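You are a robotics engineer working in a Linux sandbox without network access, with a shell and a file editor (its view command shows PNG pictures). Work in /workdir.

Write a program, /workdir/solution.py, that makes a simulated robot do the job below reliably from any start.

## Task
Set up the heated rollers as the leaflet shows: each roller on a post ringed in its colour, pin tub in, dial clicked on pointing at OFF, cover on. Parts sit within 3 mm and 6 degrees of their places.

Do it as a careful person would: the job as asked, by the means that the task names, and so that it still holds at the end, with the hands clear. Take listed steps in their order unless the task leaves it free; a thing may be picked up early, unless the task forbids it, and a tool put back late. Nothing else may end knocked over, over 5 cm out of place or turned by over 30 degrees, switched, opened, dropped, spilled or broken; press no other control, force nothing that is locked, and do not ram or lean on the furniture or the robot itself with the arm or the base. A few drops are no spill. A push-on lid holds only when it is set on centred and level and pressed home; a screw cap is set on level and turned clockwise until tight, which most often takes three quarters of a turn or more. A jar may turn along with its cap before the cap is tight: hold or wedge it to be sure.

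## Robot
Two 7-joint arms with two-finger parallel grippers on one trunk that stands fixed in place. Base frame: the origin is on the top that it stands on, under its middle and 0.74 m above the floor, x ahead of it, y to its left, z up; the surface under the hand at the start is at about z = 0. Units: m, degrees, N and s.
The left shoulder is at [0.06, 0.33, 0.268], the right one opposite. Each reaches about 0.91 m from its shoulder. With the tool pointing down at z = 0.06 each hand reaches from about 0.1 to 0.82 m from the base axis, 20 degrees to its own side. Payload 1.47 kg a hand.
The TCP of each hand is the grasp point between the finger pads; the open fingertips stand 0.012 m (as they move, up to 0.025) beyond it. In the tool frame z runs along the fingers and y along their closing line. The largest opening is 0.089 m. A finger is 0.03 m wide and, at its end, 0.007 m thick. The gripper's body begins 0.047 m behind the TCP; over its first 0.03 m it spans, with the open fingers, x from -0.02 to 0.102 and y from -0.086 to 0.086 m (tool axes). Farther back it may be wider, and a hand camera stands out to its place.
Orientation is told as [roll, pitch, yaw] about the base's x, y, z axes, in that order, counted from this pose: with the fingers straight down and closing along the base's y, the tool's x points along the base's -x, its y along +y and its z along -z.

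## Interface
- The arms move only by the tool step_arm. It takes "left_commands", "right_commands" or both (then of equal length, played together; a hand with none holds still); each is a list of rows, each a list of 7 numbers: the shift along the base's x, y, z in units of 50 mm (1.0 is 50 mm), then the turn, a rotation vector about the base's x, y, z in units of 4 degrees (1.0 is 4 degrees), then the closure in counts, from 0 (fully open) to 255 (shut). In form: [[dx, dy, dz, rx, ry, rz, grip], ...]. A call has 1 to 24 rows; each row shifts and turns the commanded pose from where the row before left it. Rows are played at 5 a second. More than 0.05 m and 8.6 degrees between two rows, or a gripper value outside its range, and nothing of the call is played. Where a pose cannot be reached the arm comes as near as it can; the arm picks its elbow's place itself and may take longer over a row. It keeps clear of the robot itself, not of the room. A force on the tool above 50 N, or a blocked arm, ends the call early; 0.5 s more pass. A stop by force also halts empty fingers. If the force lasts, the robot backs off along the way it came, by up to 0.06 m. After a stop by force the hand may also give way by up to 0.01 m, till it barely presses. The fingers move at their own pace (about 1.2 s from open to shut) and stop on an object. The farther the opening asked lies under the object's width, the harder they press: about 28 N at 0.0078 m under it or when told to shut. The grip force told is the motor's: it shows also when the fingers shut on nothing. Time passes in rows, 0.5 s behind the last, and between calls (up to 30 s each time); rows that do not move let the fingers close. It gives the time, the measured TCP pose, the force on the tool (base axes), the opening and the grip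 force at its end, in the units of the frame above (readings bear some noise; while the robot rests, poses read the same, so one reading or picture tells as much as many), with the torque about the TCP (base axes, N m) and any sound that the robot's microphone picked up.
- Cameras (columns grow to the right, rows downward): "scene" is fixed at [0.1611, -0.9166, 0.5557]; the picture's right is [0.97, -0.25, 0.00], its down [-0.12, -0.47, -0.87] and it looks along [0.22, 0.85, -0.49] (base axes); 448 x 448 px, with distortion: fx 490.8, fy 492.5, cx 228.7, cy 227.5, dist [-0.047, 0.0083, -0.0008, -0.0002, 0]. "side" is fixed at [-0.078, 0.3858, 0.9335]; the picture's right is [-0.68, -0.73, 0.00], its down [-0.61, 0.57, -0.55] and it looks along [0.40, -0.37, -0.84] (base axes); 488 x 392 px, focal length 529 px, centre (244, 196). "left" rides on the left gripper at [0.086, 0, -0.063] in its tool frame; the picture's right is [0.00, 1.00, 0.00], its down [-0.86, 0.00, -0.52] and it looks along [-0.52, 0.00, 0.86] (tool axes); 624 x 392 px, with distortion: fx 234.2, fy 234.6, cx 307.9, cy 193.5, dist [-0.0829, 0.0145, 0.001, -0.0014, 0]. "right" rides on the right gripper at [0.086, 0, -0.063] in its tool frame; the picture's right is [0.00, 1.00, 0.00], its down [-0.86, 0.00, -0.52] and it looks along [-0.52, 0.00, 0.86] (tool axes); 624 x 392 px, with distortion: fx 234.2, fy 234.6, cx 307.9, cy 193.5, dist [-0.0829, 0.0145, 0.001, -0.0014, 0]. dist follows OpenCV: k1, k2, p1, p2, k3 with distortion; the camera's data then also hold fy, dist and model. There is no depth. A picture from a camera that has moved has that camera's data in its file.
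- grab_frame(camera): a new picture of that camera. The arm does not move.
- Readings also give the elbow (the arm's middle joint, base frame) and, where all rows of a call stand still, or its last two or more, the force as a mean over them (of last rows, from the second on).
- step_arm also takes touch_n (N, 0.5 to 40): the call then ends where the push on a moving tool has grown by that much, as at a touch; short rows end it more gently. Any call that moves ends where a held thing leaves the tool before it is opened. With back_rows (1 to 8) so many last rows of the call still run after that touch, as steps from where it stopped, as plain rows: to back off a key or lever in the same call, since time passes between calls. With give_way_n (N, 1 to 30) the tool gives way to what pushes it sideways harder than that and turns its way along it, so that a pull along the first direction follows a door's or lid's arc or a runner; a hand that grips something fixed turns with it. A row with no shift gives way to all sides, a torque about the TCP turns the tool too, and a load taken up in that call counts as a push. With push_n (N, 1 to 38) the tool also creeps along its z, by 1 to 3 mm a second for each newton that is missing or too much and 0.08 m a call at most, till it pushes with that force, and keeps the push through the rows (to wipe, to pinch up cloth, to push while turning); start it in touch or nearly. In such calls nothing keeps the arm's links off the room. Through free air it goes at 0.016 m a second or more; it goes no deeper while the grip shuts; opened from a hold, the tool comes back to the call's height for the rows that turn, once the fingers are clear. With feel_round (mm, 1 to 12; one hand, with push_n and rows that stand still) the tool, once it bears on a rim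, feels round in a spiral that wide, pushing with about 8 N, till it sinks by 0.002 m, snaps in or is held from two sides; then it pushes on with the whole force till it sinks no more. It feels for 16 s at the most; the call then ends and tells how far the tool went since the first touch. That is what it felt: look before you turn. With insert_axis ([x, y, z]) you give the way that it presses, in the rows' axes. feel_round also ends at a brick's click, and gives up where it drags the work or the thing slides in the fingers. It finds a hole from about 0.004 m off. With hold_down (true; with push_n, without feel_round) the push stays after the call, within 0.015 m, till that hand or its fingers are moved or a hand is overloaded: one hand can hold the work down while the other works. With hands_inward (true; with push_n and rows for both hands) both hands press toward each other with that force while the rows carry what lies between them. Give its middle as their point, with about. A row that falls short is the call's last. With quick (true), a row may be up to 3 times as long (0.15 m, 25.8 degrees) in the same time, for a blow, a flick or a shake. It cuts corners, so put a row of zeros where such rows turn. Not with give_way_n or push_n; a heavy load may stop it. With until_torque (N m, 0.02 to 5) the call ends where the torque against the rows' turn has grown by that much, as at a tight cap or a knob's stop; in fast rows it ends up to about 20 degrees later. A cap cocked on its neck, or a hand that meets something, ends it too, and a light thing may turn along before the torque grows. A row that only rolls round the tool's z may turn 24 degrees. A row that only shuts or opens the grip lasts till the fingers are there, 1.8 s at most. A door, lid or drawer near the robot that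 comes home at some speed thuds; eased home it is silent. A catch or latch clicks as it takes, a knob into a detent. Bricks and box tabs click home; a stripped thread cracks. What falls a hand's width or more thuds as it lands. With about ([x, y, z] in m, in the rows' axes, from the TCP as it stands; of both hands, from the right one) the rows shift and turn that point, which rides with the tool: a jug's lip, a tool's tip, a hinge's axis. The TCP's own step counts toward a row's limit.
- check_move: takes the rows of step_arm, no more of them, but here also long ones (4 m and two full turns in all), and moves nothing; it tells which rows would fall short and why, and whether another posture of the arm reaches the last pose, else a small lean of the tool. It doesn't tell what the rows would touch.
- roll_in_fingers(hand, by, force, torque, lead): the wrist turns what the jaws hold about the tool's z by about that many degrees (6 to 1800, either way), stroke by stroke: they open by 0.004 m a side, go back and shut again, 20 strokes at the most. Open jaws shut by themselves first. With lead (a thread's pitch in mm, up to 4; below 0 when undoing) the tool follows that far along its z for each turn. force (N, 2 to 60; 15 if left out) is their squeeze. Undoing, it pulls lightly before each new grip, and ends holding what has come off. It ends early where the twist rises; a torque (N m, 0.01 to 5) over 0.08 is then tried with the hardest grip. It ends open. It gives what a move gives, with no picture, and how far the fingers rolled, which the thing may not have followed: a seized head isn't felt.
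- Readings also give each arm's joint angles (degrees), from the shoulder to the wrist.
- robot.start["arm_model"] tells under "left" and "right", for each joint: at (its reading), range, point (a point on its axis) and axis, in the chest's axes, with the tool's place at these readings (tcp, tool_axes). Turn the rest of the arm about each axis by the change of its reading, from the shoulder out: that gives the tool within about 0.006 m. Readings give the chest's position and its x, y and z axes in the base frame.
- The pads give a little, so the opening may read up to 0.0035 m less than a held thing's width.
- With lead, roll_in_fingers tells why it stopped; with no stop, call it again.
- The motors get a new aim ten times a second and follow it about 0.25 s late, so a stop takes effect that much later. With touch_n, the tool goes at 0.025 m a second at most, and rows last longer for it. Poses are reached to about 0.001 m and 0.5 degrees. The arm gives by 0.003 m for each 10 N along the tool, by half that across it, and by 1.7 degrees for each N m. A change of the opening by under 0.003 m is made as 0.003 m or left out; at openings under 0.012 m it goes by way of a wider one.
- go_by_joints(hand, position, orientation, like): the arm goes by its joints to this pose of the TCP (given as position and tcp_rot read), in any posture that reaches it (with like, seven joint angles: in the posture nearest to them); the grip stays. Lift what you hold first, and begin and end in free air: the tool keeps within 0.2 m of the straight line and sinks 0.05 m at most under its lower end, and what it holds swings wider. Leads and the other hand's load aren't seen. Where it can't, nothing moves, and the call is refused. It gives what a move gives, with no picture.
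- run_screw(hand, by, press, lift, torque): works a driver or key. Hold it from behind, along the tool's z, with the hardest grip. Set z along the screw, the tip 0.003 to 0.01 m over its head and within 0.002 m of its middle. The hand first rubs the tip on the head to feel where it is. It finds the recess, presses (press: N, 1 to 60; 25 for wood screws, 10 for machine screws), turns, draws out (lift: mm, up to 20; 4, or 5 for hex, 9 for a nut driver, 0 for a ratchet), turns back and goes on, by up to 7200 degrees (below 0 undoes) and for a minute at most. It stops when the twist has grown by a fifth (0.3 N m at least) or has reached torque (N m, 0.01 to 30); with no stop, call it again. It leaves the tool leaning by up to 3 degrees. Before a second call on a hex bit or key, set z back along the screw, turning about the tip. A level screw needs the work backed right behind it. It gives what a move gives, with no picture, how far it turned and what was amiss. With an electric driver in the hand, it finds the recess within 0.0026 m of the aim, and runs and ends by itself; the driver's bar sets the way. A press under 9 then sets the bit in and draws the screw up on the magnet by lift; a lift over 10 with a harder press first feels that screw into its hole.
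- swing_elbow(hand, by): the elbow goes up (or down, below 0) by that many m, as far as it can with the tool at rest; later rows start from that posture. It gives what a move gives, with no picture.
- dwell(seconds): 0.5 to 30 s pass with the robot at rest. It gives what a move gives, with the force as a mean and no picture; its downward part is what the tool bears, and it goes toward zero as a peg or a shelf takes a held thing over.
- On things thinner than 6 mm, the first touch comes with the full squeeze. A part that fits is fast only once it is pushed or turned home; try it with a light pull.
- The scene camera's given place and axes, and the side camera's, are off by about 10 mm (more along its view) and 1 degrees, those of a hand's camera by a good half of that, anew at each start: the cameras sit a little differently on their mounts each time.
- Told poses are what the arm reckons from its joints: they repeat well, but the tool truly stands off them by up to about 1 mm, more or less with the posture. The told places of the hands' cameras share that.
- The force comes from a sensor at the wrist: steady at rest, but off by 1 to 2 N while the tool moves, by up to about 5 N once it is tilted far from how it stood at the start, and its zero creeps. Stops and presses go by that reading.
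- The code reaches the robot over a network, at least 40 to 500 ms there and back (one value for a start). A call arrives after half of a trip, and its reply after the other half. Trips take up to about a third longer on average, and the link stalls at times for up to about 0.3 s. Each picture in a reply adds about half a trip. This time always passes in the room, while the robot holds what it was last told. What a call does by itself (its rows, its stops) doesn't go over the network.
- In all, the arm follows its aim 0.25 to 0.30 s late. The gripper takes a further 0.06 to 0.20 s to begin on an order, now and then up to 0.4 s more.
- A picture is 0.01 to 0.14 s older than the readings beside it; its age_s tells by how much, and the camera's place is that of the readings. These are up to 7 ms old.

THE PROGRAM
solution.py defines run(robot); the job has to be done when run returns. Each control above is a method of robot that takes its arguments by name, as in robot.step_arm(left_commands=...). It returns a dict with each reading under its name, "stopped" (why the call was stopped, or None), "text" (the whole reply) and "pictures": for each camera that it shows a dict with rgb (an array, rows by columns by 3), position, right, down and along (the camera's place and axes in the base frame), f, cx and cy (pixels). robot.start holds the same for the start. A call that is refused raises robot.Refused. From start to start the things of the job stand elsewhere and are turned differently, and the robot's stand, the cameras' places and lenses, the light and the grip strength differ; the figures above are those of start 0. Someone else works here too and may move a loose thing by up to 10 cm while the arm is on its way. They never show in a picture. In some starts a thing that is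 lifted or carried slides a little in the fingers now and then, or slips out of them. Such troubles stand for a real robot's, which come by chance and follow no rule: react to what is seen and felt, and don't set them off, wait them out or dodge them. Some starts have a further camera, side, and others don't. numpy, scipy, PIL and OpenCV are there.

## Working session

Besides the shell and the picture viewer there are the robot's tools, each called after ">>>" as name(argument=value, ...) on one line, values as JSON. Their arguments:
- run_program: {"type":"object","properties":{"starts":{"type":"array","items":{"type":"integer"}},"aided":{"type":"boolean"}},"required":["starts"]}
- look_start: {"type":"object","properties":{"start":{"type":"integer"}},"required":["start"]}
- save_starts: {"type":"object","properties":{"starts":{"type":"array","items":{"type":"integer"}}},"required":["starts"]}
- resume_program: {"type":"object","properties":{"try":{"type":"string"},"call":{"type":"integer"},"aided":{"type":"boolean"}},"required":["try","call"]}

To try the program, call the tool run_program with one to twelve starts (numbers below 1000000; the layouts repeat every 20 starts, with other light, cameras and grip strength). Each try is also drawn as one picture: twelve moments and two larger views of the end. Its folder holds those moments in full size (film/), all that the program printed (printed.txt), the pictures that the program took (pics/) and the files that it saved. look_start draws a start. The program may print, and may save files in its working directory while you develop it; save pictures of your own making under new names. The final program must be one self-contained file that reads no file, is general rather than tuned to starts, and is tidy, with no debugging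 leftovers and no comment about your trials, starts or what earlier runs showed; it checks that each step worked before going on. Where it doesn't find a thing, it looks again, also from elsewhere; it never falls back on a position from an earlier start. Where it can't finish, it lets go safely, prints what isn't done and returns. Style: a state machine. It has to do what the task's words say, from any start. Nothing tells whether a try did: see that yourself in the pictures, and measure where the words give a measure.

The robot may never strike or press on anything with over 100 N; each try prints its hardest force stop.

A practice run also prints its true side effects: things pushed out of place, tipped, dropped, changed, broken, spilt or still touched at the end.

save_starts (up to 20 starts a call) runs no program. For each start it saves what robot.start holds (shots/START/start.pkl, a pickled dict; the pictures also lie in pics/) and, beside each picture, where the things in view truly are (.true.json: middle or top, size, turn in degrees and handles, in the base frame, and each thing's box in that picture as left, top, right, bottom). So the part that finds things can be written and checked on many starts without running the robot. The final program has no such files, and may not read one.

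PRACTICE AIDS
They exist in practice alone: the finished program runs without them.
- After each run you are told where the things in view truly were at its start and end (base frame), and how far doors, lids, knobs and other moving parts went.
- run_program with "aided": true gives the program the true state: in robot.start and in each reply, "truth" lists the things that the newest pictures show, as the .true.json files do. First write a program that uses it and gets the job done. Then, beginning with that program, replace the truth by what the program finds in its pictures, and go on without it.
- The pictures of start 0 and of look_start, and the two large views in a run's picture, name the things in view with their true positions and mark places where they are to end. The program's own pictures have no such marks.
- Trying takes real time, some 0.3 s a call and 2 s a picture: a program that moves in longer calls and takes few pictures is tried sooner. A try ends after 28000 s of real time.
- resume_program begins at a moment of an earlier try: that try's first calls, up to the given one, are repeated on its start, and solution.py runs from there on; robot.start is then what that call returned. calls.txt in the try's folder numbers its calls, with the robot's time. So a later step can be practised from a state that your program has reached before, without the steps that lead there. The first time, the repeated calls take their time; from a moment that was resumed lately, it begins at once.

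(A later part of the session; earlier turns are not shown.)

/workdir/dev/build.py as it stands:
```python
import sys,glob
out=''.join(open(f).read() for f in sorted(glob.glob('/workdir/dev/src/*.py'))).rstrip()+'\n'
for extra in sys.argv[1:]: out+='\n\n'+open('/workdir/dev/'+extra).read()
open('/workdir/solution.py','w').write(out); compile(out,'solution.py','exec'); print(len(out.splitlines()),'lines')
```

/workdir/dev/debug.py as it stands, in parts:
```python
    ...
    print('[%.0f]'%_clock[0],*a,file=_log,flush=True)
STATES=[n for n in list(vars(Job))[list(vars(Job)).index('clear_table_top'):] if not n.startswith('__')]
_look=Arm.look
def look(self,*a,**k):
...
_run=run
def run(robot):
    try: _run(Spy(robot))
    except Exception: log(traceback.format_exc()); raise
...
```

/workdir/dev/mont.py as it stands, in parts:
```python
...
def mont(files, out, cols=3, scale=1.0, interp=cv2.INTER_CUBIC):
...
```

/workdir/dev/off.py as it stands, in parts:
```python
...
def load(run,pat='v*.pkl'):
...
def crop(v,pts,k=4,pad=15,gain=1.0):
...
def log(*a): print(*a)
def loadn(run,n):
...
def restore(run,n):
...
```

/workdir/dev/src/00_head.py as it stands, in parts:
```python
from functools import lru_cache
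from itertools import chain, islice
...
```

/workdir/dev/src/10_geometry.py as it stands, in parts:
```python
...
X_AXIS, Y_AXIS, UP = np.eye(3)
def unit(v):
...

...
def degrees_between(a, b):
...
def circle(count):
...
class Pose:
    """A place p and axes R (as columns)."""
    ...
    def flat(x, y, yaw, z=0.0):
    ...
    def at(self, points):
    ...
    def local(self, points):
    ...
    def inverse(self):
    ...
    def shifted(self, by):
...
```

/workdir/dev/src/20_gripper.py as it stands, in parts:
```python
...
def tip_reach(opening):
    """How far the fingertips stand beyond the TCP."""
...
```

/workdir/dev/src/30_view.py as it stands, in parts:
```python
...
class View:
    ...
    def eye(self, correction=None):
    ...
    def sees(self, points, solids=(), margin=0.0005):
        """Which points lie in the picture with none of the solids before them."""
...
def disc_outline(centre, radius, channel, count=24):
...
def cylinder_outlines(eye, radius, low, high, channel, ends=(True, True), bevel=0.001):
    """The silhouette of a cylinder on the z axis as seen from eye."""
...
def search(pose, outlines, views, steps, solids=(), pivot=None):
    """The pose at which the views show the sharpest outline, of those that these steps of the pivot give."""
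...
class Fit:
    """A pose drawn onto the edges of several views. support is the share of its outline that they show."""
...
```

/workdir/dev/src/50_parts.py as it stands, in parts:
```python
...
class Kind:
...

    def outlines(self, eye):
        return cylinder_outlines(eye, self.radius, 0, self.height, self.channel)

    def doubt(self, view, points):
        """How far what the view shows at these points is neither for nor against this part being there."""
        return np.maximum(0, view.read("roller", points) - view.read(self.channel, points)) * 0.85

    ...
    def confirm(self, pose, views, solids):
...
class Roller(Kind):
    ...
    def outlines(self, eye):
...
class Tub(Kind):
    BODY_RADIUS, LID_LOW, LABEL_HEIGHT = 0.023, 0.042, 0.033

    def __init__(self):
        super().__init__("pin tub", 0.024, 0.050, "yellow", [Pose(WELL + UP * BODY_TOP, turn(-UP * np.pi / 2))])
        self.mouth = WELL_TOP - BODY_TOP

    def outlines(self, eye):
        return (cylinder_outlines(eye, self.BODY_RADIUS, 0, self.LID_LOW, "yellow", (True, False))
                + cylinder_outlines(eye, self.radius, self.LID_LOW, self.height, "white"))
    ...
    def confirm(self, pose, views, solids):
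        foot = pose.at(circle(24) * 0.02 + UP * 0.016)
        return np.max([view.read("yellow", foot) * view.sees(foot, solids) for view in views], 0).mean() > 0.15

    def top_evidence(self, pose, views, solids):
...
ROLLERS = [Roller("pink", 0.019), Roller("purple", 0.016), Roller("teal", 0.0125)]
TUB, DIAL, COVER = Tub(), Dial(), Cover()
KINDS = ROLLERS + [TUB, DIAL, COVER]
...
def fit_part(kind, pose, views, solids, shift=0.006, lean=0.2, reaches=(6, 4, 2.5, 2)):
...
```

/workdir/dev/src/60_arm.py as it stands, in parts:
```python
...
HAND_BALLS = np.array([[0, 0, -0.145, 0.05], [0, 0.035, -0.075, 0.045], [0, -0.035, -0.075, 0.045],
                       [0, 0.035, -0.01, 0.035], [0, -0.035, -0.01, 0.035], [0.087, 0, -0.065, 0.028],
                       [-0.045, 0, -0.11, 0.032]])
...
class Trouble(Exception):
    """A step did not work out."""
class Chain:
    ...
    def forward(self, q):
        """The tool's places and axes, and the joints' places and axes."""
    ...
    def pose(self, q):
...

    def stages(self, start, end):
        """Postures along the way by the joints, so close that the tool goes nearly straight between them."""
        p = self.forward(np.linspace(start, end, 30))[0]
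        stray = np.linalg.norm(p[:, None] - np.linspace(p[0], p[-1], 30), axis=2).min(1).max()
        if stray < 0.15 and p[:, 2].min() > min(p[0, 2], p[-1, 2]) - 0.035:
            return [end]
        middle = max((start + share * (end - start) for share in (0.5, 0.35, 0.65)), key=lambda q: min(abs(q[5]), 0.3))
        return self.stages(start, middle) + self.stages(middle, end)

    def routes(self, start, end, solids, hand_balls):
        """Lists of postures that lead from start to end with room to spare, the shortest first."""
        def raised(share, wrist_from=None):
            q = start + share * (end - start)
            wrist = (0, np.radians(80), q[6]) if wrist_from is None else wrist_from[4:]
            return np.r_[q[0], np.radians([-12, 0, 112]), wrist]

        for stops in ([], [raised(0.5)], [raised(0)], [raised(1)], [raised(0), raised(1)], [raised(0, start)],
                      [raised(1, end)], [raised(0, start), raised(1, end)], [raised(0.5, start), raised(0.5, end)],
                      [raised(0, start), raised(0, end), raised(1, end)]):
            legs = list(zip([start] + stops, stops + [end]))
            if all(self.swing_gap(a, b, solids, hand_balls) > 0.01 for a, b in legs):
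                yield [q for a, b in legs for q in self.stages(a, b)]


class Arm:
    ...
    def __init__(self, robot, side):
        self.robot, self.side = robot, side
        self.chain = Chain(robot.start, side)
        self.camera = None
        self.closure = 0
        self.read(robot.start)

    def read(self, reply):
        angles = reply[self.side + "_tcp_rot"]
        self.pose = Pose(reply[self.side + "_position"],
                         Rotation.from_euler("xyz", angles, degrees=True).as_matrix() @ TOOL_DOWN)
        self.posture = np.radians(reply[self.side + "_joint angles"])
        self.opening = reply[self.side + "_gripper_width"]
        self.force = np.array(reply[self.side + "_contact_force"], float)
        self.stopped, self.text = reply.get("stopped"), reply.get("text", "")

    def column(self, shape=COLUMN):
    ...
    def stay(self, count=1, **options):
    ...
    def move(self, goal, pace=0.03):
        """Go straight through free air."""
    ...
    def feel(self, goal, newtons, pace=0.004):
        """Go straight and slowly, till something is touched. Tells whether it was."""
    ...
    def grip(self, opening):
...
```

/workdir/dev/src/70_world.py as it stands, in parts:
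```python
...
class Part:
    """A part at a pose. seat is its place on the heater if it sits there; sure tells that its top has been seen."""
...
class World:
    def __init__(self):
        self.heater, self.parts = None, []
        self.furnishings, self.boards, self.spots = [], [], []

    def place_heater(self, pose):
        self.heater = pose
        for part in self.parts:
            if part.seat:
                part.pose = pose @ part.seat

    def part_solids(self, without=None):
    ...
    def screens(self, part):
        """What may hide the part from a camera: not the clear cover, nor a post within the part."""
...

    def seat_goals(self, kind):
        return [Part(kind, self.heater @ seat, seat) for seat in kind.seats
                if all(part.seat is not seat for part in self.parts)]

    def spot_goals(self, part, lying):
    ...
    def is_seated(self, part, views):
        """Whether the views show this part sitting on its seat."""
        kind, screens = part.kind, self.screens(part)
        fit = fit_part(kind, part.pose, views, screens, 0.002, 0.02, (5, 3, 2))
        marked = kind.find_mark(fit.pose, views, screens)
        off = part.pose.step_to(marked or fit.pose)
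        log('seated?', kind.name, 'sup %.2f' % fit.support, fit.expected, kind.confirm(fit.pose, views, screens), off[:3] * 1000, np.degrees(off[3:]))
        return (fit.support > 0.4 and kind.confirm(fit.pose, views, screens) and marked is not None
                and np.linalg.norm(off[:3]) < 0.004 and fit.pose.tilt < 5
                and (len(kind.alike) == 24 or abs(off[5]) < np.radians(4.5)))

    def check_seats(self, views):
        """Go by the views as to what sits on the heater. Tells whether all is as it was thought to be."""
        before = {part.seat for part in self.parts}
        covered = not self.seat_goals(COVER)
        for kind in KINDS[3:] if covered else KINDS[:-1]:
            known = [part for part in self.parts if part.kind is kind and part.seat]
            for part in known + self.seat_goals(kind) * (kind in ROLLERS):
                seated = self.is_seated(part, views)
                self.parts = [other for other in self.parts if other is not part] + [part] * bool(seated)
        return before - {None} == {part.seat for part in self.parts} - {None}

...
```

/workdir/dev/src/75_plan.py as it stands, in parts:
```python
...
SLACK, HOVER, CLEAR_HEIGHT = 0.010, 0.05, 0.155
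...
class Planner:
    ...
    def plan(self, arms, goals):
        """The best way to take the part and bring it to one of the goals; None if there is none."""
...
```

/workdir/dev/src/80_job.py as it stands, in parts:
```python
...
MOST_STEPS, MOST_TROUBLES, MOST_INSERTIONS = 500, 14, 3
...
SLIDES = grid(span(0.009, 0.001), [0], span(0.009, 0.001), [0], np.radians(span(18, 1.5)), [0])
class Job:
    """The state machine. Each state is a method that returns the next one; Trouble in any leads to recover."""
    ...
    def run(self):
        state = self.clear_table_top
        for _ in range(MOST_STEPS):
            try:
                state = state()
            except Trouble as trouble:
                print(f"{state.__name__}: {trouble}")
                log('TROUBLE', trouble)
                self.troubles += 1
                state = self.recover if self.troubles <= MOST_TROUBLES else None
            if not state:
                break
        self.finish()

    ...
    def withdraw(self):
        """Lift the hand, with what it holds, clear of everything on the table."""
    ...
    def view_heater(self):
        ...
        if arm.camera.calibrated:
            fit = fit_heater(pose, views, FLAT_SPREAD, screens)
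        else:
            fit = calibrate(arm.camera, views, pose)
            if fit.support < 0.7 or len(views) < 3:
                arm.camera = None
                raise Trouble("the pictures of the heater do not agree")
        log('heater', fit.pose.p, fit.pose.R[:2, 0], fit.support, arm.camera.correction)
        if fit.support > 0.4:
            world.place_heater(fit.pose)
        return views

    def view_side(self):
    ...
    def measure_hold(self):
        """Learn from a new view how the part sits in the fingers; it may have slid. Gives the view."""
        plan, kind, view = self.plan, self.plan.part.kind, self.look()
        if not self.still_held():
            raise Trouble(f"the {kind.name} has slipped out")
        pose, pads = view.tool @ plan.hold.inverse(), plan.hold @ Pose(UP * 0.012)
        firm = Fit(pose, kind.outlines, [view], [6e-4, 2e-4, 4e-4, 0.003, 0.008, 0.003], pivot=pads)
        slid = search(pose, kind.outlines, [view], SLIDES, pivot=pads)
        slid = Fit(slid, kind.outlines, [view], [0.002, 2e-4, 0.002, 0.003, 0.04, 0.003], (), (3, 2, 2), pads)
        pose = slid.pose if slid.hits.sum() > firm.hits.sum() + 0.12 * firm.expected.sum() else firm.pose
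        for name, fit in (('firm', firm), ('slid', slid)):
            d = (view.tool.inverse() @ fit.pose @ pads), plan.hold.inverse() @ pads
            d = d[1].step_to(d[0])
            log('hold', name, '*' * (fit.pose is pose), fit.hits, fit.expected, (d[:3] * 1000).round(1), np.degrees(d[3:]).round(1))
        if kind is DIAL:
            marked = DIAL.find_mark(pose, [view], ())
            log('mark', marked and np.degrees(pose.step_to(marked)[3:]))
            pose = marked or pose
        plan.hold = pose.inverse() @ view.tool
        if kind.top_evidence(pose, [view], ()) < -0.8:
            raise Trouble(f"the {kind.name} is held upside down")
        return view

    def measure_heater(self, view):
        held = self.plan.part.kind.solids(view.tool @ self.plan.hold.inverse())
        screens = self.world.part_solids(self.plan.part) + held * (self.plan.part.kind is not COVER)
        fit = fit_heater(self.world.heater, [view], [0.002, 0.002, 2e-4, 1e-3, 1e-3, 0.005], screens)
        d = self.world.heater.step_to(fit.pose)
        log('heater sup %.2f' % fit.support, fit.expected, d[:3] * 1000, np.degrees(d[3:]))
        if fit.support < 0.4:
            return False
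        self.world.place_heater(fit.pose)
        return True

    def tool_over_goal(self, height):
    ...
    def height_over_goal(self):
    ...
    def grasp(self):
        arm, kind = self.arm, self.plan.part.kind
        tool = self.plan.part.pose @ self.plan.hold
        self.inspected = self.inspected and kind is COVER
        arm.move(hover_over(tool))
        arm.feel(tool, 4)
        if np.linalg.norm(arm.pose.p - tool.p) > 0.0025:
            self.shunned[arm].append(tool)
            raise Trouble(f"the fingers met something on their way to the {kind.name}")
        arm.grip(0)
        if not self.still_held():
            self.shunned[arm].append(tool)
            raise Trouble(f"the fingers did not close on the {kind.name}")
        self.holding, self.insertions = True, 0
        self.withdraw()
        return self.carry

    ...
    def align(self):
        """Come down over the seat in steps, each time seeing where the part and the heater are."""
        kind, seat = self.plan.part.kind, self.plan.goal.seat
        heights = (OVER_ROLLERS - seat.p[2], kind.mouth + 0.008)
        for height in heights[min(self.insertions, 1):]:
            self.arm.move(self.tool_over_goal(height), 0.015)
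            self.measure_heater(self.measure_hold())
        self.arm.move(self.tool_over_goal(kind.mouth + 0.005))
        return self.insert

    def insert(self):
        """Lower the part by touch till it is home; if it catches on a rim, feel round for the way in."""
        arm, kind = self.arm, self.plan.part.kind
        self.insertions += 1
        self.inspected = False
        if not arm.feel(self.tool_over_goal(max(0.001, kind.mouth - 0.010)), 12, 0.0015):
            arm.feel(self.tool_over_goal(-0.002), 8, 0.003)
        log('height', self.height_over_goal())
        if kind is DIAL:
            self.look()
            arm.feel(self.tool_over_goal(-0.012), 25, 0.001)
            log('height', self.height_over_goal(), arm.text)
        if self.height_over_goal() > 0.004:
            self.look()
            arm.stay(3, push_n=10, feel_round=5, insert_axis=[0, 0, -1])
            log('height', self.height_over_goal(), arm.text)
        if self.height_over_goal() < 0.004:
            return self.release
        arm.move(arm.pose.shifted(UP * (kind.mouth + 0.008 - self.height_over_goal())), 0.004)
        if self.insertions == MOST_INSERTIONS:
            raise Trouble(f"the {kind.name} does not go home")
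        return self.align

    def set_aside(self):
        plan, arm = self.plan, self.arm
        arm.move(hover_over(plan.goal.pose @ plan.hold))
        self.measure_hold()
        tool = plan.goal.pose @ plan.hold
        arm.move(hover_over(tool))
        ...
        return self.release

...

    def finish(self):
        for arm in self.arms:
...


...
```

View /workdir/view/a.png

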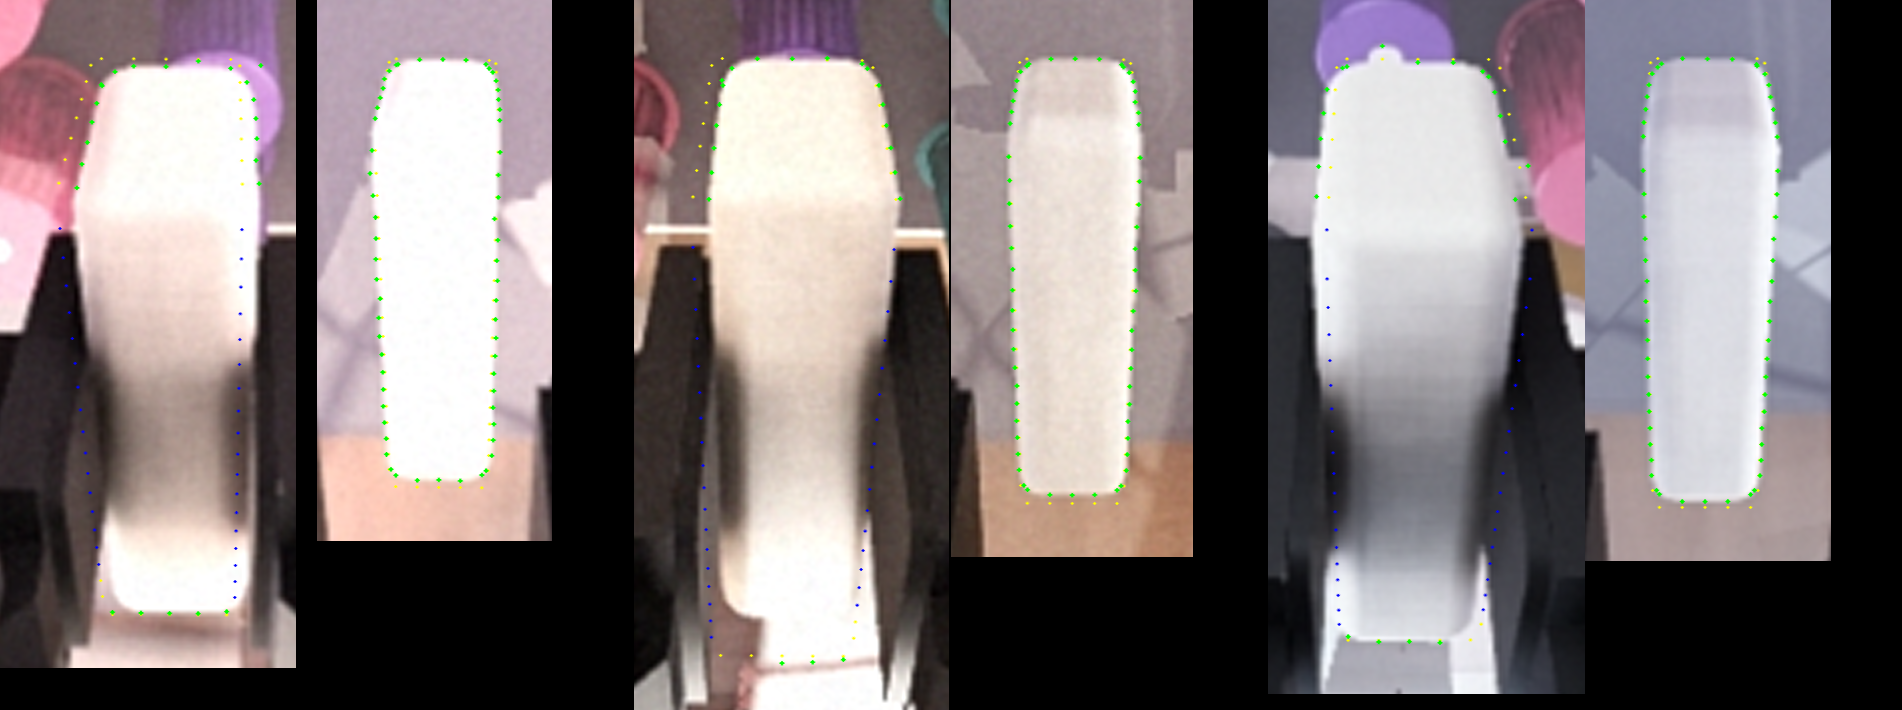

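```bash
cd /workdir/dev; cp -r src src_bak2; python - <<'E'
import re
def sub(f,a,b):
    s=open('src/'+f).read(); assert s.count(a)==1,(f,a,s.count(a)); open('src/'+f,'w').write(s.replace(a,b))
# ---- parts
sub('50_parts.py','''    def doubt(self, view, points):
        """How far what''','''    def seat_outlines(self, eye):
        """The outlines that still stand out once the part is on the heater."""
        return self.outlines(eye)

    def doubt(self, view, points):
        """How far what''')
sub('50_parts.py','''    def outlines(self, eye):
        dot = [disc_outline(UP * self.height, self.DOT_RADIUS, "white", 8)] if eye[2] > self.height + 0.04 else []
        return super().outlines(eye) + dot
''','''    def outlines(self, eye, low=0):
        dot = [disc_outline(UP * self.height, self.DOT_RADIUS, "white", 8)] if eye[2] > self.height + 0.04 else []
        return cylinder_outlines(eye, self.radius, low, self.height, self.channel, (low == 0, True)) + dot

    def seat_outlines(self, eye):
        return self.outlines(eye, 0.035)
''')
sub('50_parts.py','''    BODY_RADIUS, LID_LOW, LABEL_HEIGHT = 0.023, 0.042, 0.033''','''    BODY_RADIUS, LID_LOW = 0.023, 0.042''')
sub('50_parts.py','''    def doubt(self, view, points):
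        return view.read("pale", points) * 0.95
''','''    def seat_outlines(self, eye):
        return cylinder_outlines(eye, self.radius, self.LID_LOW, self.height, "white", (True, False))[:1]

    def doubt(self, view, points):
        return view.read("pale", points) * 0.95
''')
sub('50_parts.py','''        foot = pose.at(circle(24) * 0.02 + UP * 0.016)
        return np.max([view.read("yellow", foot) * view.sees(foot, solids) for view in views], 0).mean() > 0.15
''','''        wall = np.concatenate([circle(24) * self.BODY_RADIUS + UP * z for z in (0.016, 0.026, 0.036)])
        for view in views:
            near = pose.at(wall[wall @ unit(pose.local(view.eye().p) * (1, 1, 0)) > 0.5 * self.BODY_RADIUS])
            if (view.read("yellow", near) * view.sees(near, solids)).sum() > 6:
                return True
        return False
''')
# ---- arm
sub('60_arm.py','''    def stages(self, start, end):
        """Postures along the way by the joints, so close that the tool goes nearly straight between them."""
        p = self.forward(np.linspace(start, end, 30))[0]
        stray = np.linalg.norm(p[:, None] - np.linspace(p[0], p[-1], 30), axis=2).min(1).max()
        if stray < 0.15 and p[:, 2].min() > min(p[0, 2], p[-1, 2]) - 0.035:
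            return [end]
        middle = max((start + share * (end - start) for share in (0.5, 0.35, 0.65)), key=lambda q: min(abs(q[5]), 0.3))
        return self.stages(start, middle) + self.stages(middle, end)
''','''    def stages(self, start, end, loaded):
        """Postures along the way by the joints, so close that the tool goes nearly straight between them
        and, with a load, tilts no more between them than at them."""
        way = np.linspace(start, end, 31)
        p, R = self.forward(way)[:2]
        tilts = np.degrees(np.arccos(np.clip(-R[:, 2, 2], -1, 1)))
        stray = np.linalg.norm(p[:, None] - np.linspace(p[0], p[-1], 30), axis=2).min(1).max()
        if loaded and tilts.max() > max(tilts[0], tilts[-1]) + 2:
            middle = way[tilts.argmax()]
        elif stray > 0.15 or p[:, 2].min() < min(p[0, 2], p[-1, 2]) - 0.035:
            middle = max(way[[15, 10, 20]], key=lambda q: min(abs(q[5]), 0.3))
        else:
            return [end]
        return self.stages(start, middle, loaded) + self.stages(middle, end, loaded)
''')
sub('60_arm.py','''self.stages(a, b)]''','''self.stages(a, b, len(hand_balls) > len(HAND_BALLS))]''')
sub('60_arm.py','''        self.closure = 0
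''','''        self.closure, self.heard = 0, ""
''')
sub('60_arm.py','''        self.force = np.array(reply[self.side + "_contact_force"], float)
        self.stopped, self.text = reply.get("stopped"), reply.get("text", "")
''','''        self.stopped = reply.get("stopped")
        self.heard += str(reply.get("heard", ""))
''')
# ---- world
sub('70_world.py','''        self.heater, self.parts = None, []
''','''        self.heater, self.parts, self.dial_clicked = None, [], False
''')
sub('70_world.py','''        fit = fit_part(kind, part.pose, views, screens, 0.002, 0.02, (5, 3, 2))
''','''        fit = Fit(part.pose, kind.seat_outlines, views, [0.002] * 3 + [0.002, 0.002, 0.02], screens, (5, 3, 2))
''')
sub('70_world.py','''                and np.linalg.norm(off[:3]) < 0.004 and fit.pose.tilt < 5
                and (len(kind.alike) == 24 or abs(off[5]) < np.radians(4.5)))''','''                and np.linalg.norm(off[:3]) < 0.003 and (len(kind.alike) == 24 or abs(off[5]) < np.radians(5)))''')
sub('70_world.py','''self.seat_goals(kind) * (kind in ROLLERS):''','''self.seat_goals(kind) * (kind is not DIAL or self.dial_clicked):''')
# ---- job
sub('80_job.py','''                state = self.recover if self.troubles <= MOST_TROUBLES else None
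''','''                state = self.recover if self.troubles <= MOST_TROUBLES + 3 * self.holding else None
''')
sub('80_job.py','''        firm = Fit(pose, kind.outlines, [view], [6e-4, 2e-4, 4e-4, 0.003, 0.008, 0.003], pivot=pads)
        slid = search(pose, kind.outlines, [view], SLIDES, pivot=pads)
        slid = Fit(slid, kind.outlines, [view], [0.002, 2e-4, 0.002, 0.003, 0.04, 0.003], (), (3, 2, 2), pads)
''','''        firm = Fit(pose, kind.outlines, [view], [8e-4, 0.001, 4e-4, 0.003, 0.008, 0.003], pivot=pads)
        slides = SLIDES[np.abs(SLIDES[:, [2, 4]]).max(1) < 1e-6] if kind is COVER else SLIDES
        slid = search(firm.pose, kind.outlines, [view], slides, pivot=pads)
        spread = np.maximum(np.ptp(slides, axis=0) / 12, [0, 6e-4, 4e-4, 0.003, 0.003, 0.003])
        slid = Fit(slid, kind.outlines, [view], spread, (), (3, 2, 2), pads)
''')
sub('80_job.py','''    def measure_heater(self, view):
        held''','''    def measure_heater(self, view):
        """Learn from the view exactly where the heater is. Tells whether it is about where it was."""
        held''')
sub('80_job.py','''        if fit.support < 0.4:
            return False
        self.world.place_heater(fit.pose)
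        return True
''','''        if fit.support > 0.4:
            self.world.place_heater(fit.pose)
        return fit.support > 0.25 or fit.expected.sum() < 40
''')
sub('80_job.py','''            self.measure_heater(self.measure_hold())
''','''            if not self.measure_heater(self.measure_hold()) and height == heights[0]:
                raise Trouble("the heater is no longer where it was")
''')
sub('80_job.py','''        self.holding, self.insertions = True, 0
''','''        self.holding, self.insertions, arm.heard = True, 0, ""
''')
sub('80_job.py','''        if kind is DIAL:
            self.look()
            arm.feel(self.tool_over_goal(-0.012), 25, 0.001)
            log('height', self.height_over_goal(), arm.text)
        if self.height_over_goal() > 0.004:
            self.look()
            arm.stay(3, push_n=10, feel_round=5, insert_axis=[0, 0, -1])
            log('height', self.height_over_goal(), arm.text)
        if self.height_over_goal() < 0.004:
            return self.release
''','''        if self.height_over_goal() > 0.004:
            arm.stay(3, push_n=10, feel_round=5, insert_axis=[0, 0, -1])
            log('height', self.height_over_goal())
        if self.height_over_goal() < 0.004:
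            return self.click if kind is DIAL else self.release
''')
sub('80_job.py','''    def set_aside(self):
''','''    def click(self):
        """Push the dial on till it is heard to snap; if it slides in the fingers instead, press it with their tips."""
        arm = self.arm
        if "snap" not in arm.heard:
            arm.feel(self.tool_over_goal(-0.010), 25, 0.001)
        if "snap" not in arm.heard:
            arm.grip(DIAL.width + SLACK)
            self.holding = False
            arm.move(arm.pose.shifted(0.025 * UP), 0.012)
            arm.grip(0)
            lowest = arm.pose.at([np.clip(-0.3 * arm.pose.R[2, 0], -0.015, 0.015), 0, tip_reach(0)])
            tool = arm.pose.shifted((self.world.heater @ self.plan.goal.seat).at(UP * DIAL.height) - lowest)
            for newtons in (30, 40):
                if "snap" not in arm.heard:
                    arm.move(tool.shifted(0.008 * UP), 0.006)
                    arm.feel(tool.shifted(-0.016 * UP), newtons, 0.001)
            arm.move(tool.shifted(0.008 * UP), 0.006)
        self.world.dial_clicked = "snap" in arm.heard
        if not self.world.dial_clicked:
            arm.grip(DIAL.width + SLACK)
            raise Trouble("the dial does not click on")
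        return self.release

    def set_aside(self):
''')
s=open('src/80_job.py').read()
i=s.index('    def finish(self):'); j=s.index('def run(robot):')
s=s[:i]+'''    # ---- the end

    def let_go(self):
        if self.holding:
            self.arm.feel(self.arm.pose.shifted(-UP * self.arm.pose.p[2]), 4, 0.015)
            self.arm.grip(self.plan.part.kind.width + SLACK)
            self.holding = False
        self.withdraw()

    def finish(self):
        """Set down what is still in the hand, take the hands away and tell what is left to do."""
        for step in [self.let_go] + [partial(self.park, arm) for arm in self.arms]:
            try:
                step()
            except Trouble as trouble:
                print(f"finish: {trouble}")
        left = [kind.name for kind in KINDS for seat in kind.seats if self.world.is_free(seat)]
        print("Not done: " + ", ".join(left) if left else "The heated rollers are set up.")


'''+s[j:]
open('src/80_job.py','w').write(s)
sub('70_world.py','''    def seat_goals(self, kind):
        return [Part(kind, self.heater @ seat, seat) for seat in kind.seats
                if all(part.seat is not seat for part in self.parts)]
''','''    def is_free(self, seat):
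        return all(part.seat is not seat for part in self.parts)

    def seat_goals(self, kind):
        return [Part(kind, self.heater @ seat, seat) for seat in kind.seats if self.is_free(seat)]
''')
sub('00_head.py','import lru_cache','import lru_cache, partial')
E
cat >> debug.py <<'E'
_T=[None]
NAMES={'pink roller':'pink hair','purple roller':'purple hair','teal roller':'teal hair','pin tub':'pin tub','dial':'heat dial','cover':'roller cover'}
def _truth():
    try: return pickle.load(open('t%03d.pkl'%_n[0],'rb'))
    except Exception: return []
_mh=Job.measure_hold
def measure_hold(self):
    before=self.plan.hold; v=_mh(self); k=self.plan.part.kind
    T=[t for t in _truth() if NAMES[k.name] in t['name']]
    if T:
        a,b=[(v.tool@h.inverse()) for h in (before,self.plan.hold)]; ca,cb=a.at(UP*k.height/2),b.at(UP*k.height/2)
        t=min(T,key=lambda t:np.linalg.norm(t['centre']-ca)); ea,eb=(t['centre']-ca)@v.tool.R*1000,(t['centre']-cb)@v.tool.R*1000
        log('TRUEHOLD',k.name[:4],'before',ea.round(1),'after',eb.round(1),'tilt true',t['tilt'],'before %.0f after %.0f'%(a.tilt,b.tilt),'SLIDE' if np.linalg.norm(ea)>2.7 or abs(t['tilt']-a.tilt)>2.5 else '')
    return v
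Job.measure_hold=measure_hold
_fin=Job.finish
def finish(self):
    _fin(self); T=[]
    for c in ('scene','left','right'):
        for t in self.arms[0].robot._r.grab_frame(camera=c).get('truth',[]):
            if t not in T: T.append(t)
    H=[t for t in T if t['name']=='roller heater']
    if not H: return
    h=Pose.flat(*H[0]['centre'][:2],np.radians(H[0]['yaw'])); out=[]
    if np.linalg.norm(h.p-self.world.heater.p)<0.003 and degrees_between(h.R[:,0],self.world.heater.R[:,0])<1: h=Pose(h.p,self.world.heater.R)
    for k in KINDS:
        for seat in k.seats:
            c=(h@seat).at(UP*k.height/2); U=[t for t in T if NAMES[k.name] in t['name']]
            if not U: out.append(k.name+' unseen'); continue
            t=min(U,key=lambda t:np.linalg.norm(t['centre']-c)); d=np.linalg.norm(t['centre']-c)*1000; yaw=(t['yaw']-H[0]['yaw']+180)%360-180
            yaw={DIAL:yaw,COVER:(yaw+90)%180-90}.get(k,0)
            out.append('%s%s %.1f/%d/%d'%('BAD ' if d>3 or t['tilt']>5 or abs(yaw)>5 else '',k.name[:4],d,t['tilt'],yaw))
    log('END',' | '.join(out),'clicked',self.world.dial_clicked,'troubles',self.troubles)
Job.finish=finish
E
sed -i "s/if not n.startswith('__')\]/if not n.startswith('__') and n not in('let_go','finish')]/" debug.py
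cat > t22.py <<'E'
from off import *
for run,s,ns in (('012_start17',11,(22,)),('012_start17',11,(23,24,25,26,27)),('012_start0',11,(22,)),('012_start0',99,(83,84,85,86,87)),('012_start0',110,(105,106,107,108,109)),('012_start0',3,(1,2,3,4,5))):
    job=restore(run,s); V=[loadn(run,n) for n in ns]; print(run,s); print(job.world.check_seats(V))
for run,s,n in (('012_start17',101,83),('012_start13',129,124),('012_start0',106,102),('012_start0',15,29),('012_start13',30,35),('012_start17',15,29)):
    job=restore(run,s); v=loadn(run,n); job.look=lambda:v; job.measure_hold()
E
OMP_NUM_THREADS=1 python t22.py | cut -c1-170
```

```text
012_start17 11
seated? pink roller sup 0.00 [1] False [0. 0. 0.] [ -0.0099  -0.0454 174.0016]
seated? pink roller sup 0.00 [35] False [0. 0. 0.] [ -0.0099  -0.0454 174.0016]
seated? pink roller sup 0.00 [35] False [0. 0. 0.] [ -0.0099  -0.0454 174.0016]
seated? purple roller sup 0.00 [2] False [0. 0. 0.] [ -0.0099  -0.0454 174.0016]
seated? purple roller sup 0.09 [34] False [-0.2063 -0.8581 -1.0507] [ -0.0111  -0.0507 173.3659]
seated? purple roller sup 0.12 [34] False [-1.9431 -0.9118  1.0378] [ -0.0179  -0.0478 156.5724]
seated? purple roller sup 0.06 [35] False [-1.1892  0.1105  1.3792] [ -0.0152  -0.0421 158.7525]
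seated? teal roller sup 0.00 [7] False [0. 0. 0.] [ -0.0099  -0.0454 174.0016]
seated? teal roller sup 0.09 [34] False [0.586  0.5298 0.0078] [   0.0061    0.0428 -177.0591]
seated? teal roller sup 0.00 [35] False [0. 0. 0.] [ -0.0099  -0.0454 174.0016]
seated? teal roller sup 0.00 [35] False [0. 0. 0.] [ -0.0099  -0.0454 174.0016]
seated? pin tub sup 0.83 [11] True [-0.0014 -0.3588  0.0335] [  0.0062   0.0258 -94.6922]
True
012_start17 11
seated? pink roller sup 0.25 [42 19 29 30 37] False [-0.127  -3.5354 -1.62  ] [ -0.0114  -0.0735 178.7688]
seated? pink roller sup 0.17 [39 27 35 36 38] False [-1.193   2.3897 -1.96  ] [ -0.0174  -0.0403 151.7494]
seated? pink roller sup 0.14 [36 35 28 36 35] False [ 0.7865  0.6999 -1.1925] [   0.0048    0.0436 -173.5333]
seated? purple roller sup 0.21 [36 35  0  0 37] False [ 0.0133 -1.0496 -1.6756] [ -0.014   -0.051  167.0116]
seated? purple roller sup 0.23 [36 32 16 24 44] False [ 3.2604 -0.6628 -3.4859] [  -0.0036    0.0476 -153.3286]
seated? purple roller sup 0.19 [36 36 36 36 37] False [-0.0701 -0.2804 -1.7977] [ -0.0117  -0.0597 175.1465]
seated? purple roller sup 0.13 [35 36 39 35 35] False [-1.6554  0.4523 -2.3443] [ -0.0126  -0.0331 158.2266]
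seated? teal roller sup 0.05 [13 35 34 35 35] False [-0.9241 -2.0914 -0.645 ] [ -0.0114  -0.0542 173.9533]
seated? teal roller sup 0.13 [23 36 35 35 36] False [ 1.1135 -0.1661 -3.4616] [  -0.0003    0.0507 -161.5343]
seated? teal roller sup 0.24 [35 36 36 35 27] False [-1.8681  1.1865 -4.3331] [ -0.0183  -0.0318 139.3433]
seated? teal roller sup 0.13 [35 36 37 32 35] False [ 1.7754 -1.7897 -1.7662] [  -0.0006    0.0529 -161.1247]
seated? pin tub sup 0.98 [13 10 12 12  4] True [-0.4172 -0.3556 -0.3947] [  0.0044   0.0245 -94.4114]
True
012_start0 11
seated? pink roller sup 0.00 [8] False [0. 0. 0.] [ -0.0479   0.0118 130.2359]
seated? pink roller sup 0.08 [9] False [-0.806   0.8327 -0.0005] [ -0.0497   0.0126 127.1032]
seated? pink roller sup 0.25 [10] False [0.7088 0.1143 0.6285] [ -0.0439   0.0132 128.3391]
seated? purple roller sup 0.00 [0] False [0. 0. 0.] [ -0.0479   0.0118 130.2359]
seated? purple roller sup 0.00 [0] False [0. 0. 0.] [ -0.0479   0.0118 130.2359]
seated? purple roller sup 0.00 [12] False [0. 0. 0.] [ -0.0479   0.0118 130.2359]
seated? purple roller sup 0.03 [34] False [2.0261 0.4838 1.1691] [ -0.0354   0.0176 115.1581]
seated? teal roller sup 0.00 [0] False [0. 0. 0.] [ -0.0479   0.0118 130.2359]
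seated? teal roller sup 0.00 [0] False [0. 0. 0.] [ -0.0479   0.0118 130.2359]
seated? teal roller sup 0.00 [5] False [0. 0. 0.] [ -0.0479   0.0118 130.2359]
seated? teal roller sup 0.04 [25] False [1.6754 0.399  0.7884] [ -0.0383   0.0163 119.5923]
seated? pin tub sup 0.83 [11] False [-0.2124  1.2365  0.4545] [   0.054    -0.0186 -148.3684]
False
012_start0 99
seated? pink roller sup 0.99 [35 24  0 36 36] True [0.0924 1.287  0.6381] [  -0.2483    0.6865 -106.8958]
seated? pink roller sup 0.99 [35 23 10 36 36] True [-0.0674  0.7578  0.9701] [  -0.2391    0.6991 -108.1722]
seated? pink roller sup 0.92 [34 24 39 36  9] True [0.5623 1.7949 0.9455] [  -0.2468    0.6872 -107.2121]
seated? purple roller sup 0.95 [36  7 34 36 36] True [-0.8255  0.2434  0.5192] [  -0.2507    0.6862 -106.3066]
seated? purple roller sup 0.86 [26 36 36 36 36] True [0.3048 0.218  1.2358] [  -0.2458    0.6959 -106.7856]
seated? purple roller sup 0.83 [35  9 35 36 37] True [-0.0579 -0.1282  1.0178] [  -0.2477    0.6947 -106.3994]
seated? purple roller sup 0.99 [26 36 37 28 35] True [0.7523 0.5366 0.6841] [  -0.2526    0.6867 -105.7936]
seated? teal roller sup 0.94 [28 36 28 35 36] True [0.1802 0.5335 0.454 ] [  -0.2554    0.6822 -105.4317]
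seated? teal roller sup 1.00 [ 0 36 35  1 23] True [0.7645 0.3207 0.1546] [  -0.2585    0.6784 -104.9441]
seated? teal roller sup 0.90 [35 35  0 11 42] True [ 0.3182  0.0418 -0.2711] [  -0.257     0.6854 -104.7878]
seated? teal roller sup 0.99 [36 34  0 35 36] True [ 0.2377 -0.0698 -0.2245] [  -0.2494    0.6967 -105.8369]
seated? pin tub sup 0.90 [14 12 10 13 13] True [ 0.0859  1.079  -0.4999] [ -0.0414   0.1061 -15.9459]
seated? dial sup 1.00 [ 0 34 34 34 12] True [ 1.4991 -0.018   1.4507] [ 0.006  -0.0077  1.6872]
True
012_start0 110
seated? pin tub sup 0.85 [14 13 13  1 11] False [-1.2871  0.4114  0.7232] [ -0.0402   0.1455 -22.1508]
seated? dial sup 0.98 [ 0 34 34 10 34] True [ 0.234  -0.5984  1.3196] [-0.0011 -0.0043  0.5097]
seated? cover sup 0.84 [60 42 60 60 53] True [ 0.7062  1.1355 -0.2398] [ 0.002   0.0158 -0.2187]
False
012_start0 3
seated? pink roller sup 0.19 [36 34 35 36 36] False [-0.5465  2.8475 -1.1619] [-0.0054  0.     66.8585]
seated? pink roller sup 0.16 [37 35 35 37 40] False [ 1.9916  1.5928 -0.2111] [ -0.0044   0.0053 -23.6078]
seated? pink roller sup 0.12 [36 37 36 35 37] False [-0.3758 -0.46   -1.6876] [ -0.0031   0.0018 -13.6116]
seated? purple roller sup 0.20 [37 35 22 38 35] False [ 3.3873 -4.2833 -1.2769] [ -0.001    0.0183 -78.0154]
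seated? purple roller sup 0.11 [45 35 35 36 35] False [ 2.4292  0.3593 -1.8634] [ -0.003    0.0061 -51.7256]
seated? purple roller sup 0.14 [38 36 36 37 36] False [ 1.8163 -2.0203  0.7097] [ -0.0024   0.0152 -68.4921]
seated? purple roller sup 0.10 [35 42 35 35 36] False [ 3.5334 -0.6866  0.9933] [ -0.0041   0.0178 -57.7668]
seated? teal roller sup 0.06 [35  4 27 36 34] False [ 1.3169 -0.9558  1.5391] [ -0.0031   0.0044 -42.5164]
seated? teal roller sup 0.12 [35 35 36 36 35] False [ 1.6013 -1.904   1.4576] [ -0.0035   0.0075 -48.1809]
seated? teal roller sup 0.25 [35 35 40 36 35] False [ 5.0613  1.8363 -0.0005] [ -0.0057   0.0086 -25.3164]
seated? teal roller sup 0.06 [35 36 36 35 35] False [-0.357  -2.3453  1.3011] [   0.0001    0.0058 -116.4981]
seated? pin tub sup 0.25 [12 11 13 13 12] False [ 2.9725  1.8534 -1.3266] [ 0.0068  0.0123 83.8069]
True
hold firm * [20] [29] [-0.6  1.6  0.2] [-0.   0.2  0. ]
hold slid  [20] [29] [-0.9  1.5  0.4] [0.  0.2 0. ]
hold firm * [16] [27] [-1.2  0.8  0. ] [ 0. -0.  0.]
hold slid  [16] [27] [-1.6  0.9  0.2] [ 0. -0.  0.]
hold firm * [14] [25] [-0.2 -1.  -0.1] [-0.  0. -0.]
hold slid  [14] [25] [-0.3 -1.  -0.1] [-0.  0. -0.]
hold firm * [20] [21] [1.5 0.3 0.1] [-0.  -0.1 -0. ]
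hold slid  [20] [21] [ 1.9  0.4 -0.1] [-0.  -0.3  0. ]
mark [-0.0004  0.0006  0.6377]
hold firm * [0] [34] [0. 0. 0.] [ 0. -0.  0.]
hold slid  [1] [34] [-9.5  0.1 -8.5] [-0.  18.2  0. ]
mark [ 0.0181 -0.0164 -9.9097]
hold firm * [20] [22] [-1.4  0.6 -0.4] [-0.  -0.1 -0. ]
hold slid  [20] [21] [-2.   0.5 -0.1] [-0.   0.8 -0. ]
mark [-0.0016  0.0033 -1.6116]
```

```bash
cd /workdir/dev; cat > t20.py <<'E'
from off import *
ims=[]
job=restore('012_start0',110); pose=job.world.heater@TUB.seats[0]
for n in (22,105,106,107,108,109):
    v=loadn('012_start0',n); im=crop(v,pose.at(np.r_[circle(8)*.024,circle(8)*.024+UP*.05]),5,10); ims.append(cv2.resize(im,(260,260)))
    wall = np.concatenate([circle(24) * .023 + UP * z for z in (0.016, 0.026, 0.036)])
    near = pose.at(wall[wall @ unit(pose.local(v.eye().p) * (1, 1, 0)) > 0.5 * .023])
    print(n,v.camera.gain,v.read('hsv',near)[::3].round(2).tolist(),v.read('yellow',near).sum(),v.sees(near,job.world.screens([p for p in job.world.parts if p.kind is TUB][0])).sum())
mont(ims,'/workdir/view/a.png',6)
E
OMP_NUM_THREADS=1 python t20.py | sed 's/\([0-9]\.[0-9][0-9]\)[0-9]*/\1/g'
```

```text
22 [1.01 1.03 0.96 ] [[54.00, 0.12, 0.76], [39.72, 0.25, 0.50], [40.34, 0.20, 0.46], [54.13, 0.10, 0.68], [74.75, 0.02, 0.56], [40.59, 0.11, 0.57], [48.04, 0.23, 0.81], [47.16, 0.18, 0.62]] 0.0 24
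105 [1.01 1.03 0.96 ] [[17.12, 0.20, 0.54], [13.92, 0.12, 0.51], [28.38, 0.30, 0.62], [20.30, 0.27, 0.55], [22.60, 0.25, 0.56], [42.97, 0.46, 0.82], [21.13, 0.31, 0.56], [35.83, 0.41, 0.70]] 0.0 24
106 [1.01 1.03 0.96 ] [[51.15, 0.49, 0.93], [38.52, 0.50, 0.63], [46.56, 0.58, 0.81], [59.20, 0.34, 1.00], [43.24, 0.58, 0.75], [52.88, 0.55, 0.95], [36.15, 0.34, 0.67], [46.75, 0.46, 0.83]] 2.93 24
107 [1.01 1.03 0.96 ] [[13.11, 0.11, 0.50], [17.32, 0.15, 0.49], [42.25, 0.5, 0.68], [18.86, 0.18, 0.5], [35.86, 0.38, 0.62], [51.11, 0.60, 0.89], [27.45, 0.37, 0.52], [46.56, 0.68, 0.79]] 4.02 24
108 [1.01 1.03 0.96 ] [[229.60, 0.10, 0.07], [209.83, 0.05, 0.18], [310.58, 0.00, 0.31], [214.39, 0.05, 0.18], [199.36, 0.07, 0.17], [129.17, 0.02, 0.33], [214.75, 0.07, 0.18], [106.72, 0.00, 0.28]] 0.0 0
109 [1.01 1.03 0.96 ] [[34.5, 0.44, 0.54], [36.43, 0.52, 0.46], [38.86, 0.37, 0.74], [34.84, 0.54, 0.57], [33.38, 0.50, 0.58], [46.47, 0.17, 0.89], [33.95, 0.43, 0.62], [37.41, 0.25, 0.75]] 0.48 24
```

View /workdir/view/a.png

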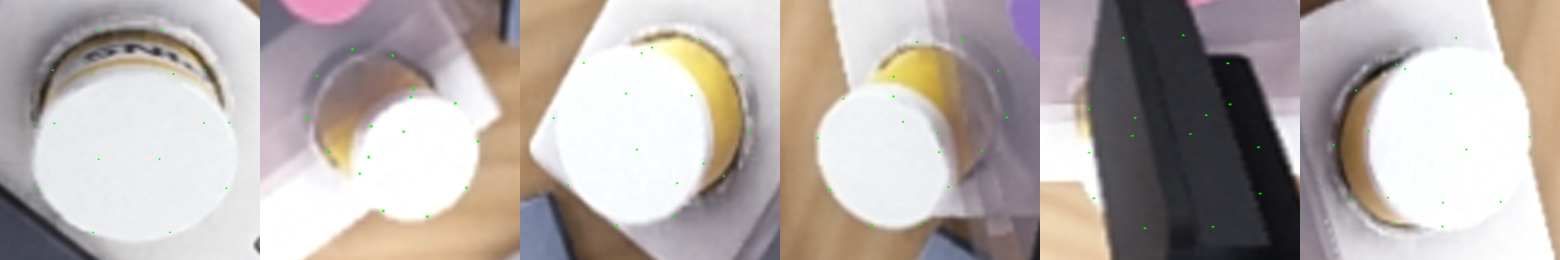

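```bash
cd /workdir/dev; cat > ed.py <<'E'
def sub(f,a,b):
    s=open('/workdir/dev/src/'+f).read(); assert s.count(a)==1,(f,a,s.count(a)); open('/workdir/dev/src/'+f,'w').write(s.replace(a,b))
E
python - <<'E'
from ed import sub
sub('70_world.py','''        return (fit.support > 0.4 and kind.confirm(fit.pose, views, screens) and marked is not None
''','''        return (fit.support > 0.5 and (part in self.parts or kind.confirm(fit.pose, views, screens)) and marked is not None
''')
sub('70_world.py','''        self.heater = pose
        for part in self.parts:
            if part.seat:
                part.pose = pose @ part.seat
''','''        self.heater = Pose.flat(*pose.p[:2], np.arctan2(pose.R[1, 0], pose.R[0, 0]))
        for part in self.parts:
            if part.seat:
                part.pose = self.heater @ part.seat
''')
sub('80_job.py','[0.002, 0.002, 2e-4, 1e-3, 1e-3, 0.005]','[0.002, 0.002, 4e-4, 1e-3, 1e-3, 0.005]')
E
cat t9.py | head -30; (time OMP_NUM_THREADS=1 python t9.py 0 1 2 3 > /tmp/a.txt 2>&1 & OMP_NUM_THREADS=1 python t9.py 4 5 6 012_start0 > /tmp/b.txt 2>&1; wait); grep -i "tub\|miss\|error" /tmp/a.txt /tmp/b.txt | cut -c1-150; python build.py debug.py
```

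```text
from off import *
NAMES={'pink roller':'pink hair roller','purple roller':'purple hair roller','teal roller':'teal hair roller','pin tub':'pin tub','dial':'heat dial','cover':'roller cover'}
ALL=RUNS+['010_start13','010_start16','010_start17']
def recal(run):
    if run[:3] in('004','005'): V,H=surveyed(run)
    else: V=survey_views(run); H=restore(run,3).world.heater
    f=f'/workdir/dev/cal3_{run}.pkl'
    if os.path.exists(f): c=pickle.load(open(f,'rb'))
    else:
        c={}
        for s in('right','left'):
            W=[v for v in V if v.side==s]; H=calibrate(W[0].camera,W,H).pose; c[s]=W[0].camera.correction
        c['H']=(H.p,H.R); pickle.dump(c,open(f,'wb'))
    for v in V: v.camera.correction=c[v.side]; v.cache={}
    return V,Pose(*c['H'])
def test(run):
    V,H=recal(run); T=truth(int(run.split('start')[1]))
    tall,boards,spots=find_furnishings(V,H)
    solids=tall+heater_solids(H); others=[]; out=[]
    for k in KINDS:
        t=time.time(); P=find_parts(k,len(k.seats),V,solids,others); dt=time.time()-t
        tt=[x for x in T if x['name']==NAMES[k.name]]; es=[]
        for p in P:
            ev=k.top_evidence(p,V,solids+others); others+=k.solids(p); c=p.at(UP*k.height/2)
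            x=min(tt,key=lambda x:np.linalg.norm(c-x['centre'])); es.append('%.1f/%.0f%s'%(np.linalg.norm(c-x['centre'])*1000,p.tilt-x['tilt'],'(t%.0f ev%.1f)'%(x['tilt'],ev) if x['tilt']>3 or ev<1 else ''))
            if k in(DIAL,COVER):
                es.append('yaw%.1f'%((np.degrees(np.arctan2(p.R[1,0],p.R[0,0]))-x['yaw']-(90 if k is DIAL else 0)+90)%180-90))
        out.append('%s %d/%d %s %.0fs'%(k.name[:4],len(P),len(k.seats),' '.join(es),dt))
    print(run,' | '.join(out),flush=True)
if __name__=='__main__':
2132 lines
real	3m9.205s
user	3m1.850s
sys	0m2.884s
```

```bash
cat /tmp/a.txt /tmp/b.txt | cut -c1-330
```

```text
004_start0 pink 3/3 0.6/0 0.9/0 0.9/0 9s | purp 4/4 1.0/0 0.8/0 0.9/0 1.8/1(t48 ev0.3) 10s | teal 4/4 0.8/0 1.0/0 0.8/0 0.8/0 11s | pin  1/1 0.8/0 4s | dial 1/1 0.9/0 yaw-0.4 6s | cove 1/1 0.6/0 yaw0.3 3s
005_start1 pink 3/3 1.1/0 1.1/0 1.2/0 9s | purp 4/4 0.6/0 0.9/0 1.1/0 1.2/0 11s | teal 4/4 1.2/0 1.1/0 1.0/0 1.0/0(t42 ev6.8) 10s | pin  1/1 1.6/0 4s | dial 1/1 1.2/0 yaw0.3 5s | cove 1/1 1.5/0 yaw0.1 3s
004_start2 pink 3/3 0.3/0 0.3/-0(t90 ev0.3) 0.6/0 9s | purp 4/4 1.2/1(t89 ev0.0) 0.5/0 0.5/0 0.4/0 12s | teal 4/4 0.5/0 0.7/0 0.7/0 1.0/0(t11 ev2.6) 11s | pin  1/1 1.1/0 3s | dial 1/1 2.3/0 yaw-0.4 6s | cove 1/1 1.2/0 yaw0.4 3s
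005_start3 pink 3/3 0.4/1(t89 ev0.3) 0.4/0 0.5/0 8s | purp 4/4 0.3/0 0.4/0 0.5/0 0.6/0 11s | teal 4/4 0.5/0 0.2/0 0.4/0 0.7/0 10s | pin  1/1 1.5/0 3s | dial 1/1 2.1/0 yaw0.8 6s | cove 1/1 1.6/0 yaw-0.1 3s
005_start4 pink 3/3 1.4/0(t90 ev0.3) 1.5/1(t89 ev0.3) 1.4/0 9s | purp 4/4 1.3/0 1.1/0 1.2/0 1.4/0 11s | teal 4/4 1.4/0 1.2/0 1.6/0 1.5/0 10s | pin  1/1 1.9/0 3s | dial 1/1 2.4/0 yaw0.4 5s | cove 1/1 1.5/0 yaw0.3 3s
004_start5 pink 3/3 0.4/0 0.7/0 1.1/1(t89 ev0.3) 8s | purp 4/4 0.3/0 0.7/0 1.2/1(t89 ev0.5) 0.8/-0(t90 ev0.2) 11s | teal 4/4 0.2/0 0.6/0 0.4/0 0.5/0 11s | pin  1/1 1.1/0 4s | dial 1/1 2.1/-1(t26 ev0.5) yaw0.5 5s | cove 1/1 0.8/0 yaw0.4 3s
004_start14 pink 3/3 0.4/0 0.5/0 0.6/0 8s | purp 4/4 0.4/0 1.1/0 0.2/1(t89 ev0.2) 0.7/0 11s | teal 4/4 0.8/0 1.1/1(t14 ev1.9) 0.4/0 0.8/0 10s | pin  1/1 1.4/0 3s | dial 1/1 1.6/0 yaw1.9 6s | cove 1/1 0.6/0 yaw-0.1 3s
012_start0 pink 3/3 0.4/0 0.8/0 0.7/0 9s | purp 4/4 0.3/0 0.8/0 1.0/0 2.0/2(t48 ev0.3) 9s | teal 4/4 1.0/0 0.9/0 0.8/0 0.8/0 10s | pin  1/1 0.8/0 3s | dial 1/1 1.3/0 yaw-1.1 5s | cove 1/1 0.6/0 yaw0.3 3s
```

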